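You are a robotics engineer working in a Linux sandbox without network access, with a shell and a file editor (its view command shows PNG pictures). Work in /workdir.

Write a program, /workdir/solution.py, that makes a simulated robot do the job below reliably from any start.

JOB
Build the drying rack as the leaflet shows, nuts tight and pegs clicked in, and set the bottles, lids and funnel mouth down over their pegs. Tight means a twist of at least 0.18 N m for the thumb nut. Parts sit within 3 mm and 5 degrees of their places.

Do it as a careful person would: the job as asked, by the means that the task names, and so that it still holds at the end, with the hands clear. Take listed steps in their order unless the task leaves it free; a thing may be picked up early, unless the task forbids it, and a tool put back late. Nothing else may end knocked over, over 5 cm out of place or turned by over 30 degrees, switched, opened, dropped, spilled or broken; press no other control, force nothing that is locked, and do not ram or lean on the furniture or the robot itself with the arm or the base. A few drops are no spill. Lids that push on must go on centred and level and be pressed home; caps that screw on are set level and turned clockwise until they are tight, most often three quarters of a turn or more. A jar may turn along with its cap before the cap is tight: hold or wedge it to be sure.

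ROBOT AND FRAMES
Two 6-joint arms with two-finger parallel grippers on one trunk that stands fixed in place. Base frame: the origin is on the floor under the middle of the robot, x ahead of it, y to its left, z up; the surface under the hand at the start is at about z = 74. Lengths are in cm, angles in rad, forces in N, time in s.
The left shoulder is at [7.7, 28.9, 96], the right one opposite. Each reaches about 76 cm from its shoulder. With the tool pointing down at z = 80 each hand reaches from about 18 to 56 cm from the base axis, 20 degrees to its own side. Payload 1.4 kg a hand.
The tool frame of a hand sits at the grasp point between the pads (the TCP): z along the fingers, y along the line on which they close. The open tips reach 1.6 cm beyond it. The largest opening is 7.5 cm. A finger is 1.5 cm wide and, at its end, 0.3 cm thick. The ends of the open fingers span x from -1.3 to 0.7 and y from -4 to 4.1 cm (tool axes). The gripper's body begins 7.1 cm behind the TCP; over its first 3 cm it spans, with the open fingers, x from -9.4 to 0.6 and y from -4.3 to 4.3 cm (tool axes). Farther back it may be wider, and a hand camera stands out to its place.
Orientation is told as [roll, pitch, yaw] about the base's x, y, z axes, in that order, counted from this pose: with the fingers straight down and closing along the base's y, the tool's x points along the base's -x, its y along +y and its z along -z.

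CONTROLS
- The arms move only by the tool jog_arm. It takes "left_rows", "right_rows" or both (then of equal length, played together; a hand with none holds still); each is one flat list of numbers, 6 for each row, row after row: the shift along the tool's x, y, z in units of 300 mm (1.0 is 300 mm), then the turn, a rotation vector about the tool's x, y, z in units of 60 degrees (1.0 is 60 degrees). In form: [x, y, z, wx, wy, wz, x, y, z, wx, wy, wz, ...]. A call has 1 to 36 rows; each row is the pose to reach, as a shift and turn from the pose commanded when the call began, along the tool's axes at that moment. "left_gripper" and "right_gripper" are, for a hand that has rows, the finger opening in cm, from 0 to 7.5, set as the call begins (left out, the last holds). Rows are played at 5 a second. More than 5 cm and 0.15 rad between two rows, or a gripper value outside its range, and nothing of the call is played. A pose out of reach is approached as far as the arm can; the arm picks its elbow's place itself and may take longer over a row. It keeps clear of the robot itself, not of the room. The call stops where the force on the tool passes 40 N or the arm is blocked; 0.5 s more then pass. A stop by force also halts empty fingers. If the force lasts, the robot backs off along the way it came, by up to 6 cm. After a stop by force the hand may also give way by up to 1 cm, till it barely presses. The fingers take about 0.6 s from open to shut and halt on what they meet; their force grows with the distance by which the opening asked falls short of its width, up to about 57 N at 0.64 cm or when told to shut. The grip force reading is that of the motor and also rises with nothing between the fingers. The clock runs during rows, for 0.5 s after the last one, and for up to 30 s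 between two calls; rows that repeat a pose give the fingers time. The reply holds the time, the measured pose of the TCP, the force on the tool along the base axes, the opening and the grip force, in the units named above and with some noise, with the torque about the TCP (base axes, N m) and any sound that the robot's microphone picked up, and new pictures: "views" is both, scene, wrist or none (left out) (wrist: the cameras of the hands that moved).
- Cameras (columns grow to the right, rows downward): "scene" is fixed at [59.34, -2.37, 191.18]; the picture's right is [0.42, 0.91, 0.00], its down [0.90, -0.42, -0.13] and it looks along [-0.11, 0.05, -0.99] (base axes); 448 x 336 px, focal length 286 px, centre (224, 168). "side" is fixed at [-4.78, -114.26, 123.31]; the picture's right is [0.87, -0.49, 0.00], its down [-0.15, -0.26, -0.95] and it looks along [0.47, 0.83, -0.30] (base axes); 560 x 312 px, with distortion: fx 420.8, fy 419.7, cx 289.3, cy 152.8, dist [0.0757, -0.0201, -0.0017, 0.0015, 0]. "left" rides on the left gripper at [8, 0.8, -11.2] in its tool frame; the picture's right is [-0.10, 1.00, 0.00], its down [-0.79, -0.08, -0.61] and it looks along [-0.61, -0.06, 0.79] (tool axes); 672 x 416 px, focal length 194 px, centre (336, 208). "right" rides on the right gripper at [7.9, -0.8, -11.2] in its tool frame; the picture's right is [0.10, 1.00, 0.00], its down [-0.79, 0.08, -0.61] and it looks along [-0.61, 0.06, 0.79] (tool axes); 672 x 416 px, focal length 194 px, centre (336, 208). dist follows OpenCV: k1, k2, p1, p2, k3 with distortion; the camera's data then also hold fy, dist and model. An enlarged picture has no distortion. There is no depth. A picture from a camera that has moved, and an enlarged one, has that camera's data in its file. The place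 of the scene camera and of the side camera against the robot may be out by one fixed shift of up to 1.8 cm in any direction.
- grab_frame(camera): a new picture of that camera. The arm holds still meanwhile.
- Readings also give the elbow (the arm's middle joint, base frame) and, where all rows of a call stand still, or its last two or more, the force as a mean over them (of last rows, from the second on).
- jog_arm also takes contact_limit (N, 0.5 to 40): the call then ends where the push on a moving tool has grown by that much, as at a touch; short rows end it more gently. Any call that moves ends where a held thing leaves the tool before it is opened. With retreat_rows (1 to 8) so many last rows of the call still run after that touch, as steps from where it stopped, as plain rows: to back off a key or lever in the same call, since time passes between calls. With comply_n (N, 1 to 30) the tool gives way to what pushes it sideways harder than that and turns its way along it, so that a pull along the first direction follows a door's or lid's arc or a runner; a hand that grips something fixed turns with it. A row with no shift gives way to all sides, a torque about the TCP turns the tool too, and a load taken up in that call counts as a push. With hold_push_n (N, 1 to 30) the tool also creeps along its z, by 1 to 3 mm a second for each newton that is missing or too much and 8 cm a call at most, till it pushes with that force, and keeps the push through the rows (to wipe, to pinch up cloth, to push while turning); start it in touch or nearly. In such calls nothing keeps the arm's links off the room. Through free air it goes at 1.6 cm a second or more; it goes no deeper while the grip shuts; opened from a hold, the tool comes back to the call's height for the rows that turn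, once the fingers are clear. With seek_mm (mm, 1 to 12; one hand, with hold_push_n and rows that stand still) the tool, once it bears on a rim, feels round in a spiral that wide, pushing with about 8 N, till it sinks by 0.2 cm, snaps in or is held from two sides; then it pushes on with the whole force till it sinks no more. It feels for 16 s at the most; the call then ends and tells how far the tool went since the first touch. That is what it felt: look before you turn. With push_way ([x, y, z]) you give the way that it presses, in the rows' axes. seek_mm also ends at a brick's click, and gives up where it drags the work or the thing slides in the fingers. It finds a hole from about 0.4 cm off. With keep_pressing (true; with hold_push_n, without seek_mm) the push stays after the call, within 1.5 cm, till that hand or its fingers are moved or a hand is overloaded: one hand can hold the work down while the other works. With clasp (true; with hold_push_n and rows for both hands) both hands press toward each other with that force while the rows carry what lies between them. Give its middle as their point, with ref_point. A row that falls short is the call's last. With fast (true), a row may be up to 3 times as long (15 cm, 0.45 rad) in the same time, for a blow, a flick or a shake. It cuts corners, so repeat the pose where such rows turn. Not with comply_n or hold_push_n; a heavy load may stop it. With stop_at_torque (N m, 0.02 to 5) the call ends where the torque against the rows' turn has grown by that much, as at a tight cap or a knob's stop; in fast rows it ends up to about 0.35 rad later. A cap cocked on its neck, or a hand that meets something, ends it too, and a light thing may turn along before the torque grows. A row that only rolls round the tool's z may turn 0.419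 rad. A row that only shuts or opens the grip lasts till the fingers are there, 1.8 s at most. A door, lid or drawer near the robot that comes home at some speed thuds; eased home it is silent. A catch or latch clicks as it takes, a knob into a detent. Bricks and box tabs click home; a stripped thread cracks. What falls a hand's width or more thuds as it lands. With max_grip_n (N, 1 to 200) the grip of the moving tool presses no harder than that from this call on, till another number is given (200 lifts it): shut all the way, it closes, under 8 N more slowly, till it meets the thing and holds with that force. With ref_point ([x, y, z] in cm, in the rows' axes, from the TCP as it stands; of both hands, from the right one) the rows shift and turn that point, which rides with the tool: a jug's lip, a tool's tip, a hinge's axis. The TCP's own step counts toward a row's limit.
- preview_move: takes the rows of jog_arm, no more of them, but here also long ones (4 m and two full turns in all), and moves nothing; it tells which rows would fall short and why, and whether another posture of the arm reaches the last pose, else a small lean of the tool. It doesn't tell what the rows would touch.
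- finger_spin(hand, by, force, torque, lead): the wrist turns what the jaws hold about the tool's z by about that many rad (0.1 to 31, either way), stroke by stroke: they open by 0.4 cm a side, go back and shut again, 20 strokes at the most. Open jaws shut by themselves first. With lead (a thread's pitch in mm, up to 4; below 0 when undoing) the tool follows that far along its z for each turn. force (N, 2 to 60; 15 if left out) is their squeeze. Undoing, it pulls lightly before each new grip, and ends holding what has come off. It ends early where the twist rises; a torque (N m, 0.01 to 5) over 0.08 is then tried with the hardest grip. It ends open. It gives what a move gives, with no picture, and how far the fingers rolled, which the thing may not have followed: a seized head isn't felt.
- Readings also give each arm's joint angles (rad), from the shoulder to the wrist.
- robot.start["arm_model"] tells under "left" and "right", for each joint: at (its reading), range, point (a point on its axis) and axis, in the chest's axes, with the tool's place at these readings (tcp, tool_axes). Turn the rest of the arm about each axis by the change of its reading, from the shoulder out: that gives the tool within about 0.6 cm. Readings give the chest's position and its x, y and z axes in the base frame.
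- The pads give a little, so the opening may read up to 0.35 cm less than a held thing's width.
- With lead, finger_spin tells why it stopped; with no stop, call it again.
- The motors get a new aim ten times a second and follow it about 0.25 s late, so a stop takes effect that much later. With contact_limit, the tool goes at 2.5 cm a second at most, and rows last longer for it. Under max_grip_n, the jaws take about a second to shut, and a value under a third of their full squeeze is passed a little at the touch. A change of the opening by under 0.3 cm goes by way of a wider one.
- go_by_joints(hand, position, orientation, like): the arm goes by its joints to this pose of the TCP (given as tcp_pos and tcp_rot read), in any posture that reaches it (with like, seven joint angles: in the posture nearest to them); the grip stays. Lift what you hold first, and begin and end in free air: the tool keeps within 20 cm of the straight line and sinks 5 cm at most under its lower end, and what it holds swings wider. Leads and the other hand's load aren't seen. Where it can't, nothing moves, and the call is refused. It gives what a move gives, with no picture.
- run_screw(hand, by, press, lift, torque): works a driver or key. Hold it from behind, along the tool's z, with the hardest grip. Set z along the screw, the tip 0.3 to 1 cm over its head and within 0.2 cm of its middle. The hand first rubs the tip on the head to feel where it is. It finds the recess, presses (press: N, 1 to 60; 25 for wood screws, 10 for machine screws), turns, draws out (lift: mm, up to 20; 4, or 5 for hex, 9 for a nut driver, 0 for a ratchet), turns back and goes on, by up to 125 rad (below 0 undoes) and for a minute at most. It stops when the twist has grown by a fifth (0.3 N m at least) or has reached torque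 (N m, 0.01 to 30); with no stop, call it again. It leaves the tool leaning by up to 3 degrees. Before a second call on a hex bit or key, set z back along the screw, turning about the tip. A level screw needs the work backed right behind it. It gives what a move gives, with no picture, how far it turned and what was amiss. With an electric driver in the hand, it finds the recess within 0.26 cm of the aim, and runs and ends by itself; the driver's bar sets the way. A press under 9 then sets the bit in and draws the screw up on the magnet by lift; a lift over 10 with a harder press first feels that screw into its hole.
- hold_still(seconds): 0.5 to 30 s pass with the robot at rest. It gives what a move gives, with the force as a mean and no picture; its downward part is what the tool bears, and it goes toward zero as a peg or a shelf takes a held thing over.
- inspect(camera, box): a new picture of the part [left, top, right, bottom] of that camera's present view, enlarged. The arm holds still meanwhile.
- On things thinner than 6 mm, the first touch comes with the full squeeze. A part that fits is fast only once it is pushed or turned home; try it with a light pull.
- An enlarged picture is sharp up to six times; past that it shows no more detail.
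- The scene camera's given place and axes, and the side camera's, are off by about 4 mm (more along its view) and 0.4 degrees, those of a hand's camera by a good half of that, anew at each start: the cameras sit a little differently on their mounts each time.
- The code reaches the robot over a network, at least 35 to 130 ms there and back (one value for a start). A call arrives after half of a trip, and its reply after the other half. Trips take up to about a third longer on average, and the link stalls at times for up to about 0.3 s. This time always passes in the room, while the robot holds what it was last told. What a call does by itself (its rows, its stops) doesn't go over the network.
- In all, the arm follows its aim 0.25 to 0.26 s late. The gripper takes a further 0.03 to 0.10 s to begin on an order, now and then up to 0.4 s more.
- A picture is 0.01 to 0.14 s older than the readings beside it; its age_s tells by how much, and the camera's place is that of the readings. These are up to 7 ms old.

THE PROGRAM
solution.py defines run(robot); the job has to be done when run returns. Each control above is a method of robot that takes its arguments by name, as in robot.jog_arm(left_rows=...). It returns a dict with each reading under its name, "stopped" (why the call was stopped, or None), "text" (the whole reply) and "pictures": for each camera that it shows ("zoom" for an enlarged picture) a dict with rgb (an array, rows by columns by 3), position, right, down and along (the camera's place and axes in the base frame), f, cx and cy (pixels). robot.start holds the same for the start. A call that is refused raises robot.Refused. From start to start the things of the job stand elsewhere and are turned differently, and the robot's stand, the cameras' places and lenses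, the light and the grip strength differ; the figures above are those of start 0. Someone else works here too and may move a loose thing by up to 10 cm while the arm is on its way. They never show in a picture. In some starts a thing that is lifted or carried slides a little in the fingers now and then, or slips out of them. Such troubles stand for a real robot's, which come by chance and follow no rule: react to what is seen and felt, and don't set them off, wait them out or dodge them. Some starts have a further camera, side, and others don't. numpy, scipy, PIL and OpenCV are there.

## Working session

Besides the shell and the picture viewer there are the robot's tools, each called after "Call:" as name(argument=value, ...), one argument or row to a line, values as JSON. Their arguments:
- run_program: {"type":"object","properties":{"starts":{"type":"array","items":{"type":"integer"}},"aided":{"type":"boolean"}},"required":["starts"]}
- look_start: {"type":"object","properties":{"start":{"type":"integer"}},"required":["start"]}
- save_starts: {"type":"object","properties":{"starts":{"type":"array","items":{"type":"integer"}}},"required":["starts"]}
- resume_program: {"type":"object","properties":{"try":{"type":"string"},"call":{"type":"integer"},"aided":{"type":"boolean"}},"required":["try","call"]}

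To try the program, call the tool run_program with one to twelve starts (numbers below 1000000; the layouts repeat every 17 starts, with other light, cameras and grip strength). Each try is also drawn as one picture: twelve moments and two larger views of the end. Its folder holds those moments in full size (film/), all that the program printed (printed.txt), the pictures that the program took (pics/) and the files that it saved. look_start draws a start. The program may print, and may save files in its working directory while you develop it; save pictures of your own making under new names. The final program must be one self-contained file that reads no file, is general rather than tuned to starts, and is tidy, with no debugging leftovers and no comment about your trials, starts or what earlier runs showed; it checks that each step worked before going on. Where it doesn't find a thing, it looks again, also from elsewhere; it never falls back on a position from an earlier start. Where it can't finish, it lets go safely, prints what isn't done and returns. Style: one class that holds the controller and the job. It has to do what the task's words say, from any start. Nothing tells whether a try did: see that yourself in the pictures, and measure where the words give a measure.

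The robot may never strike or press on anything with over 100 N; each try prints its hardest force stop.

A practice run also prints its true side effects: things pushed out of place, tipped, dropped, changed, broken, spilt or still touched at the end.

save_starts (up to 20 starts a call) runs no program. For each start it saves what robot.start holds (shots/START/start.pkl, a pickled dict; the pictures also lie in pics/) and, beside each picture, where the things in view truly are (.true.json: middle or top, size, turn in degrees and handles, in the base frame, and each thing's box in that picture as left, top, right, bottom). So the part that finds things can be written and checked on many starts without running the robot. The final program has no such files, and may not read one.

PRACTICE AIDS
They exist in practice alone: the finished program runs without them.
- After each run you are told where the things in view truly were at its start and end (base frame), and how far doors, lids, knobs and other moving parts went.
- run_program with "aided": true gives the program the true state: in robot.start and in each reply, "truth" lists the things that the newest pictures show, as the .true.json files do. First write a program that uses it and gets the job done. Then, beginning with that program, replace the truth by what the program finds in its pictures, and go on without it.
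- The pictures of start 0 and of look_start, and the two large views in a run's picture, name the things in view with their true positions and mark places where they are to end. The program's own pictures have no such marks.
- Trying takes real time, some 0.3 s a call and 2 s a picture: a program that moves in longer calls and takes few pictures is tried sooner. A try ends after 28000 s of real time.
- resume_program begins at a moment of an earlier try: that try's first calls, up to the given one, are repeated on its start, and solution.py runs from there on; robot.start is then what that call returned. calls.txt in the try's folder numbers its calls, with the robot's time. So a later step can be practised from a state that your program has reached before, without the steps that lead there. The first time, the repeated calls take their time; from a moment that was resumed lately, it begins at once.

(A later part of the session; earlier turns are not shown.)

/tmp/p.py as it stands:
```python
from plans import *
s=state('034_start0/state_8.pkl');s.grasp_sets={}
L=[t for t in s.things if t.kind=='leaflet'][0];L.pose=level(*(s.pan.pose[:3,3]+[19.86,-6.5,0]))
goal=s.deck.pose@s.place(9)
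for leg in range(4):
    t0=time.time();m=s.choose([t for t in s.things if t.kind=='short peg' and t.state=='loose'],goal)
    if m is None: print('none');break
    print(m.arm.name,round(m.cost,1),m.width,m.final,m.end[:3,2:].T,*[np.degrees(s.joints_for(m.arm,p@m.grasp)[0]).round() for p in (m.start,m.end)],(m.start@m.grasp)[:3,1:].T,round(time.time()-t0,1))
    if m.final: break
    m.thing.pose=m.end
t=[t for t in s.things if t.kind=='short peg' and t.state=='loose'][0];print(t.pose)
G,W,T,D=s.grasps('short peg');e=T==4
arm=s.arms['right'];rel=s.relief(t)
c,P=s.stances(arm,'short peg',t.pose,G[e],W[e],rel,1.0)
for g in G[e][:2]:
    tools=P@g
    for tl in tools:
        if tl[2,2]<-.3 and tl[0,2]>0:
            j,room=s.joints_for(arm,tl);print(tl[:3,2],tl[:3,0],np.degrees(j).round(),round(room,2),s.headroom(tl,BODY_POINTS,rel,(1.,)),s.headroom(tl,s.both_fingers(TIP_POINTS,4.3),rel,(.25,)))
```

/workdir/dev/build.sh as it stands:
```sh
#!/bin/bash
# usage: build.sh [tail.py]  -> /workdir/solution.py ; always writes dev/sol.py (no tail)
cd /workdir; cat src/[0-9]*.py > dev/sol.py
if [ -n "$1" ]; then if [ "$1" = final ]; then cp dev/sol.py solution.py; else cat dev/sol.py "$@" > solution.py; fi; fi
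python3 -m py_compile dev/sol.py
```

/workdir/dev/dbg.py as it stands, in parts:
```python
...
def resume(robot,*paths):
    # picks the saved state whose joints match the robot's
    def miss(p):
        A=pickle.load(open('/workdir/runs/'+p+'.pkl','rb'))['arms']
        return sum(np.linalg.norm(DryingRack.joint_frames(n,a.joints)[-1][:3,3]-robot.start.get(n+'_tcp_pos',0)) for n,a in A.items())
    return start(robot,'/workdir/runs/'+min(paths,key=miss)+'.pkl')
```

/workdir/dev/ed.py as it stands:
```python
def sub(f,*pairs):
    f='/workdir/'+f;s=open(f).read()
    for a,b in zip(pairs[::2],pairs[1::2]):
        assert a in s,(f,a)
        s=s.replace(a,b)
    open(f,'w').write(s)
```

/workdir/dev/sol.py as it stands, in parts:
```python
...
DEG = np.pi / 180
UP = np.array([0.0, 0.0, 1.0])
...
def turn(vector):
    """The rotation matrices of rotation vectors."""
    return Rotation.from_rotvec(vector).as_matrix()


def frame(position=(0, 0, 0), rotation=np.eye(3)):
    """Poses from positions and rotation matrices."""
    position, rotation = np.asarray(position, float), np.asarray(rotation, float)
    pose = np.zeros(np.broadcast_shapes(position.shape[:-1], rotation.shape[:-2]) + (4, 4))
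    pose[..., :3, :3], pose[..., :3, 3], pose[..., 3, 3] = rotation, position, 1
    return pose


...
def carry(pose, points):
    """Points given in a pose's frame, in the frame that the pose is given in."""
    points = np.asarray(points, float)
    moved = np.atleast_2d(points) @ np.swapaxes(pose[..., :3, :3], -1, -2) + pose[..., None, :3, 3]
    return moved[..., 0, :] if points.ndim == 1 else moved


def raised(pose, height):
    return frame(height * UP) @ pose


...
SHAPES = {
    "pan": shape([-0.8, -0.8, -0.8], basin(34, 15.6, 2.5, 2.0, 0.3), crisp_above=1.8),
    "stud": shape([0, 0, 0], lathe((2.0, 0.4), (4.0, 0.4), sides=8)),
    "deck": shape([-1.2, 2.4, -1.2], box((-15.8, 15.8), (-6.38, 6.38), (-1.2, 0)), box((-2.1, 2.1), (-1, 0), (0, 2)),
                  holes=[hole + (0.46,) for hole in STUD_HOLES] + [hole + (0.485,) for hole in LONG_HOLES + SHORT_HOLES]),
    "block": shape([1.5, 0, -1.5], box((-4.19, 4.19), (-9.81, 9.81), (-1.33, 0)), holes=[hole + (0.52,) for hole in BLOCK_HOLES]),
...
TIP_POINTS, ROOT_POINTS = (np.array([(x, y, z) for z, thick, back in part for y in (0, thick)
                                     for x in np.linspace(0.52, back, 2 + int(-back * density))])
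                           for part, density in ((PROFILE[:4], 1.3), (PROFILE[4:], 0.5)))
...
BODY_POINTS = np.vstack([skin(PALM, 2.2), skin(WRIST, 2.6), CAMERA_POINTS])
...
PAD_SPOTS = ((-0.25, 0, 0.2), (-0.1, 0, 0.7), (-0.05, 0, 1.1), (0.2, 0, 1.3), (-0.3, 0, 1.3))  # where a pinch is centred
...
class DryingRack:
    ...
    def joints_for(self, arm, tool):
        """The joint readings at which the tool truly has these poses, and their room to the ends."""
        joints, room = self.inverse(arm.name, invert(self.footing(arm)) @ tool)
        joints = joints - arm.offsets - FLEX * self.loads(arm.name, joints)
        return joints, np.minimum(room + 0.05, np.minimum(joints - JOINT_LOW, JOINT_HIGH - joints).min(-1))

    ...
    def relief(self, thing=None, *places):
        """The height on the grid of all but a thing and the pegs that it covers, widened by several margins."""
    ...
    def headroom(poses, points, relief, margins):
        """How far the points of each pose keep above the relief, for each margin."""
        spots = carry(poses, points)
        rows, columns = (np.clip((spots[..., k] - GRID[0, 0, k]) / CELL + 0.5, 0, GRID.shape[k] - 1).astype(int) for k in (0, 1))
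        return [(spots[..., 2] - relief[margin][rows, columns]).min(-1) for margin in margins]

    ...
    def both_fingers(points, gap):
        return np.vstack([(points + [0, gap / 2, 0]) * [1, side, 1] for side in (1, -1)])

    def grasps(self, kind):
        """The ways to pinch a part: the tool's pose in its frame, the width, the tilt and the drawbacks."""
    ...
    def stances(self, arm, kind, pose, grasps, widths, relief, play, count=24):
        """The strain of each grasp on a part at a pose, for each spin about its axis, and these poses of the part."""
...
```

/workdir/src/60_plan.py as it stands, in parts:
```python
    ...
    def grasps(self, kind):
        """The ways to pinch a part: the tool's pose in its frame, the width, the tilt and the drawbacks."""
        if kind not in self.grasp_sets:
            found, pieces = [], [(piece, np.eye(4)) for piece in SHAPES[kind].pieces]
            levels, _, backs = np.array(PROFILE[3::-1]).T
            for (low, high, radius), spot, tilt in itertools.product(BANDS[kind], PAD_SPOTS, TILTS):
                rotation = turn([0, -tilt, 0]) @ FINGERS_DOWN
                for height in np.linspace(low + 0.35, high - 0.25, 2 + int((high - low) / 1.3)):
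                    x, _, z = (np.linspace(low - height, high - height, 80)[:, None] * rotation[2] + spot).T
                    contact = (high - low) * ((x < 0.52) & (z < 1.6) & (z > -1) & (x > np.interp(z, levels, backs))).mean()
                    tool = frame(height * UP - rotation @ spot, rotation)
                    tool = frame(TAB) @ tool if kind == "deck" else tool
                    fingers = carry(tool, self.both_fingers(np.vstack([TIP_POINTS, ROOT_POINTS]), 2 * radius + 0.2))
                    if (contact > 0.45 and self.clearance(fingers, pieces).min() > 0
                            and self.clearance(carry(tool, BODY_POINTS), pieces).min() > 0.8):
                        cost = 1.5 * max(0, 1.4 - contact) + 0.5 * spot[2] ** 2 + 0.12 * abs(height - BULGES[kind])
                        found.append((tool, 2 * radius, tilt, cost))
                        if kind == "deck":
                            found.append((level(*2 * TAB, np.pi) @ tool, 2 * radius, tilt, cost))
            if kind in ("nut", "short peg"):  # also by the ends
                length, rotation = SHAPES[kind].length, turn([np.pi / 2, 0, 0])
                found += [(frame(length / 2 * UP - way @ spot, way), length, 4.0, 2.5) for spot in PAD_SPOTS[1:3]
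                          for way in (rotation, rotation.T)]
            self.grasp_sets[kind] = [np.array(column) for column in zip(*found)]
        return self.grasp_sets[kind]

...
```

```bash
cd /workdir; python3 - <<'E'
import sys;sys.path.insert(0,'dev')
from ed import sub
sub('src/60_plan.py','''                length, rotation = SHAPES[kind].length, turn([np.pi / 2, 0, 0])
                found += [(frame(length / 2 * UP - way @ spot, way), length, 4.0, 2.5) for spot in PAD_SPOTS[1:3]
                          for way in (rotation, rotation.T)]
''','''                length = SHAPES[kind].length
                ways = [turn(spin * DEG * UP) @ turn([side * np.pi / 2, 0, 0]) for spin in (0, 4, 8, 11) for side in (1, -1)]
                found += [(frame(length / 2 * UP - way @ spot, way), length, 4.0, 1.5 + spot[2]) for spot in PAD_SPOTS[1:4] for way in ways]
''')
E
dev/build.sh; sed -i '/^t=\[t for/,$d' /tmp/p.py; dev/py /tmp/p.py
```

```text
none
```

```bash
cd /workdir; cat >> /tmp/p.py <<'E'
t=[t for t in s.things if t.kind=='short peg' and t.state=='loose'][0]
G,W,T,D=s.grasps('short peg');e=T==4
arm=s.arms['right'];rel=s.relief(t)
c,P=s.stances(arm,'short peg',t.pose,G[e],W[e],rel,1.0);print(c.min(1))
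for g in G[e]:
    tools=P@g
    for tl in tools:
        if -.72<tl[2,2]<-.55 and tl[0,2]>0 and tl[2,0]<0:
            j,room=s.joints_for(arm,tl);print(tl[:3,2],np.degrees(j).round(),round(room,2),round(s.joints_for(arm,raised(tl,4.5))[1],2),np.round(s.headroom(tl,BODY_POINTS,rel,(1.,0))+s.headroom(tl,s.both_fingers(TIP_POINTS,4.3),rel,(.25,))+s.headroom(tl,s.both_fingers(ROOT_POINTS,4.3),rel,(.5,)),2))
E
dev/py /tmp/p.py
```

```text
none
[inf inf inf inf inf inf inf inf inf inf inf inf inf inf inf inf inf inf inf inf inf inf inf inf]
[ 0.7  -0.08 -0.71] [ 22.  83. -62.  29. -18.  15.] -0.02 -0.09 [-1.51 -1.51 -0.16  2.47]
[ 0.83 -0.08 -0.56] [ 23.  72. -32.  -1. -22.  11.] 0.49 0.5 [-4.47 -4.37 -0.1   1.97]
[ 0.78 -0.08 -0.61] [ 23.  74. -40.   8. -20.  13.] 0.37 0.36 [-3.34 -3.29 -0.13  2.15]
[ 0.75 -0.08 -0.66] [ 23.  77. -47.  16. -19.  14.] 0.24 0.23 [-2.53 -2.53 -0.14  2.29]
[ 0.7  -0.08 -0.71] [ 22.  81. -59.  27. -18.  15.] 0.03 -0.03 [-1.2  -1.09  0.16  2.79]
[ 0.83 -0.08 -0.56] [ 24.  71. -31.  -2. -22.  12.] 0.52 0.53 [-4.21 -4.04  0.16  2.23]
[ 0.78 -0.08 -0.61] [ 23.  73. -38.   7. -21.  13.] 0.4 0.39 [-3.06 -3.01  0.16  2.44]
[ 0.75 -0.08 -0.66] [ 23.  76. -45.  15. -19.  14.] 0.28 0.26 [-2.23 -2.23  0.16  2.59]
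[ 0.7  -0.08 -0.71] [ 22.  81. -59.  28. -18.  15.] 0.02 -0.05 [-0.88 -0.77  0.47  3.1 ]
[ 0.83 -0.08 -0.56] [ 24.  71. -31.  -2. -22.  12.] 0.53 0.53 [-3.89 -3.73  0.48  2.55]
[ 0.78 -0.08 -0.61] [ 23.  73. -38.   8. -21.  13.] 0.4 0.39 [-2.74 -2.69  0.48  2.76]
[ 0.75 -0.08 -0.66] [ 23.  75. -45.  15. -19.  14.] 0.27 0.25 [-1.91 -1.91  0.47  2.91]
```

```bash
cd /workdir; python3 - <<'E'
import sys;sys.path.insert(0,'dev')
from ed import sub
sub('src/60_plan.py','''            if kind in ("nut", "short peg"):  # also by the ends
                length = SHAPES[kind].length
                ways = [turn(spin * DEG * UP) @ turn([side * np.pi / 2, 0, 0]) for spin in (0, 4, 8, 11) for side in (1, -1)]
                found += [(frame(length / 2 * UP - way @ spot, way), length, 4.0, 1.5 + spot[2]) for spot in PAD_SPOTS[1:4] for way in ways]
''','''            length = SHAPES[kind].length
            if kind in ("nut", "short peg"):  # lying, these may also be pinched by the ends, and a little askew
                for spot, tilt, skew in itertools.product(PAD_SPOTS[1:3], (0, 20, 35, 41, 45, 48, 51), (-16, -8, 0, 8, 16)):
                    for side in (1, -1):
                        way = turn([0, skew * DEG, 0]) @ turn(tilt * DEG * UP) @ turn([side * np.pi / 2, 0, 0])
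                        found.append((frame(length / 2 * UP - way @ spot, way), length, 4.0, 1.5 + spot[2] + abs(skew) / 10))
''')
E
dev/build.sh; sed -i '/^t=\[t for/,$d' /tmp/p.py; dev/py /tmp/p.py
```

```text
none
```

```bash
cd /workdir; cat >> /tmp/p.py <<'E'
t=[t for t in s.things if t.kind=='short peg' and t.state=='loose'][0]
G,W,T,D=s.grasps('short peg');e=T==4
arm=s.arms['right'];rel=s.relief(t)
c,P=s.stances(arm,'short peg',t.pose,G[e],W[e],rel,1.0);print(c.min())
for g in G[e][70:]:
    tools=P@g
    for tl in tools:
        if -.74<tl[2,2]<-.65 and tl[0,2]>0 and tl[2,0]<0 and tl[1,2]>0:
            j,room=s.joints_for(arm,tl);print(tl[:3,2],carry(tl,[9.8,0,-12.1]),np.degrees(j).round(),round(room,2),round(s.joints_for(arm,raised(tl,4.5))[1],2),np.round(s.headroom(tl,BODY_POINTS,rel,(1.,0))+s.headroom(tl,s.both_fingers(TIP_POINTS,4.3),rel,(.25,))+s.headroom(tl,s.both_fingers(ROOT_POINTS,4.3),rel,(.5,)),2))
E
dev/py /tmp/p.py
```

```text
none
inf
[ 0.76  0.01 -0.65] [51.85 -8.13 76.27] [ 21.  72. -37.   8. -13.  18.] 0.41 0.4 [-2.13 -2.13  0.09  2.5 ]
[ 0.71  0.12 -0.69] [51.95 -8.56 77.36] [ 18.  72. -38.  11.  -5.  22.] 0.39 0.37 [-1.15 -1.14 -0.22  2.08]
[ 0.71  0.02 -0.7 ] [51.97 -8.23 77.41] [ 20.  75. -46.  18. -11.  18.] 0.25 0.22 [-1.1  -1.1   0.09  2.69]
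[ 0.68  0.13 -0.72] [52.09 -8.75 78.19] [ 18.  75. -46.  18.  -3.  22.] 0.26 0.23 [-0.4   0.03 -0.22  2.26]
```

```bash
cd /workdir; python3 - <<'E'
import sys;sys.path.insert(0,'dev')
from ed import sub
sub('src/60_plan.py','''                    for side in (1, -1):
                        way = turn([0, skew * DEG, 0]) @ turn(tilt * DEG * UP) @ turn([side * np.pi / 2, 0, 0])
''','''                    for flip in (0, 180):
                        way = Rotation.from_euler("xzy", [90, -tilt, skew + flip], degrees=True).as_matrix()
''')
E
dev/build.sh; sed -i 's/G\[e\]\[70:\]/G[e][70::1]/' /tmp/p.py; dev/py /tmp/p.py
```

```text
right 13.8 3.28 False [[-0.71  0.71  0.  ]
 [33.66  5.59 74.95]] [ 20.  76. -48.  19.  -5.   1.] [ 52.  37.  35. -26.   9.  -8.] [[-0.22  0.97 -0.05]
 [ 0.69  0.12 -0.72]
 [67.47 -9.11 75.8 ]] 4.4
left 2.9 0.84 True [[ 0.    0.    1.  ]
 [49.61 -0.19 75.75]] [-40.  28.  71. -62.  -2.  -1.] [-51.  71. -41.  61.  39.  85.] [[ 0.71  0.71  0.  ]
 [ 0.56 -0.56 -0.61]
 [31.04  8.21 75.9 ]] 0.6
0.012049274837857747
[ 0.5   0.5  -0.71] [19.25 -2.66 77.59] [ 54.  36.  36. -26.  -4.  21.] 0.85 0.87 [ 3.05  3.05 -0.26  2.24]
[ 0.5   0.5  -0.71] [20.05 -3.76 77.38] [ 55.  36.  35. -26.  -5.  13.] 0.86 0.88 [ 3.05  3.05 -0.04  2.55]
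[ 0.5   0.5  -0.71] [20.97 -4.77 77.32] [ 56.  37.  35. -25.  -5.   6.] 0.87 0.89 [3.17 3.17 0.19 2.88]
[ 0.5   0.5  -0.71] [21.99 -5.7  77.38] [ 57.  37.  35. -25.  -6.  -1.] 0.87 0.89 [ 3.05  3.05 -0.04  2.55]
[ 0.5   0.5  -0.71] [23.09 -6.5  77.59] [ 58.  37.  35. -25.  -6.  -9.] 0.88 0.89 [ 3.05  3.05 -0.26  2.24]
[ 0.62  0.34 -0.71] [18.24 -1.15 77.32] [ 60.  37.  31. -18. -19.  21.] 0.86 0.86 [3.17 3.17 0.19 2.88]
[ 0.56  0.43 -0.71] [19.48 -3.06 77.32] [ 58.  37.  34. -23. -12.  13.] 0.89 0.9 [3.17 3.17 0.19 2.88]
[ 0.5   0.5  -0.71] [20.97 -4.77 77.32] [ 56.  37.  35. -25.  -5.   6.] 0.87 0.89 [3.17 3.17 0.19 2.88]
[ 0.43  0.56 -0.71] [22.69 -6.27 77.32] [ 54.  36.  36. -26.   2.  -1.] 0.86 0.88 [3.17 3.17 0.19 2.88]
[ 0.34  0.62 -0.71] [24.6  -7.51 77.32] [ 52.  37.  35. -26.   9.  -8.] 0.87 0.88 [3.17 3.17 0.19 2.88]
[ 0.65  0.36 -0.67] [18.16 -1.2  76.46] [ 60.  38.  34. -24. -20.  21.] 0.85 0.85 [2.4  2.4  0.19 2.73]
[ 0.59  0.45 -0.67] [19.4  -3.12 76.46] [ 58.  37.  36. -28. -13.  13.] 0.85 0.86 [2.4  2.4  0.19 2.73]
[ 0.53  0.53 -0.67] [20.9  -4.85 76.46] [ 56.  37.  38. -31.  -6.   6.] 0.82 0.83 [2.4  2.4  0.19 2.73]
[ 0.45  0.59 -0.67] [22.63 -6.35 76.46] [ 54.  37.  38. -32.   2.  -1.] 0.81 0.82 [2.4  2.4  0.19 2.73]
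[ 0.36  0.65 -0.67] [24.55 -7.59 76.46] [ 51.  37.  38. -32.   9.  -8.] 0.82 0.83 [2.4  2.4  0.19 2.73]
```

```bash
cd /workdir; cat > dev/t_a.py <<'E'
def begin(robot): return resume(robot,"034_start13/state_9","034_start5/state_9")
E
dev/build.sh dev/dbg.py dev/t_a.py
```

```text
(no output)
```

Call:
resume_program(
  try="034_start13",
  call=782,
)

```text
start 13: the program ran to its end; ended at 2852 s after 1061 calls; force stops 0; side effects: none; picture: runs/037_start13/film.png
truly, at the start (base frame, cm): drip pan middle [43.6, -3.0, 76.0], turned -90.0 degrees; peg deck middle [41.2, 24.7, 76.2], turned -2.0 degrees; wide-mouth bottle middle [30.3, -28.1, 76.7], turned 90.0 degrees; deep lid middle [43.0, 35.7, 75.9], turned -16.0 degrees; wide-mouth bottle middle [30.3, -35.7, 76.7], turned 90.0 degrees; deep lid middle [61.4, 49.0, 75.3], turned -71.0 degrees; wide-mouth bottle middle [30.3, -43.3, 76.7], turned 90.0 degrees; deep lid middle [29.5, 6.0, 75.3], turned 129.0 degrees; small funnel middle [55.1, 36.2, 77.9], turned -95.0 degrees; thumb nut middle [51.6, -45.8, 75.4], turned 138.0 degrees; thumb nut middle [56.6, -17.0, 74.8], turned -91.0 degrees; long peg middle [57.6, -33.4, 78.0], turned 42.0 degrees; long peg middle [22.1, -12.4, 77.4], turned -97.0 degrees; long peg middle [20.3, -38.3, 77.4], turned 174.0 degrees; long peg middle [40.2, -52.8, 77.4], turned -103.0 degrees; short peg middle [51.0, -35.0, 76.2], turned -97.0 degrees
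truly, at the end (base frame, cm): drip pan middle [43.5, -3.1, 76.0], turned -89.0 degrees; peg deck middle [43.4, -3.0, 77.2], turned -89.0 degrees; wide-mouth bottle middle [26.5, -13.3, 76.1], turned 179.0 degrees; deep lid middle [43.0, 35.7, 75.9], turned -16.0 degrees; wide-mouth bottle middle [46.3, 6.4, 81.2], turned 150.0 degrees; deep lid middle [61.4, 49.0, 75.3], turned -71.0 degrees; wide-mouth bottle middle [46.2, 0.2, 81.2], turned 72.0 degrees; deep lid middle [29.5, 6.0, 75.3], turned 129.0 degrees; small funnel middle [46.7, -12.4, 80.1], turned -146.0 degrees; thumb nut middle [43.3, 11.1, 77.6], turned 139.0 degrees; thumb nut middle [43.7, -17.3, 77.6], turned -71.0 degrees; long peg middle [46.5, 0.2, 79.1], turned -48.0 degrees; long peg middle [46.6, -12.3, 79.2], turned -42.0 degrees; long peg middle [46.5, -6.0, 79.1], turned -39.0 degrees; short peg middle [39.5, 4.0, 77.4], turned -45.0 degrees; short peg middle [39.6, -3.0, 77.3], turned 69.0 degrees
Stopped: the deck was not found. Not done: funnel, bottle, bottle, bottle, lid, lid, lid
```

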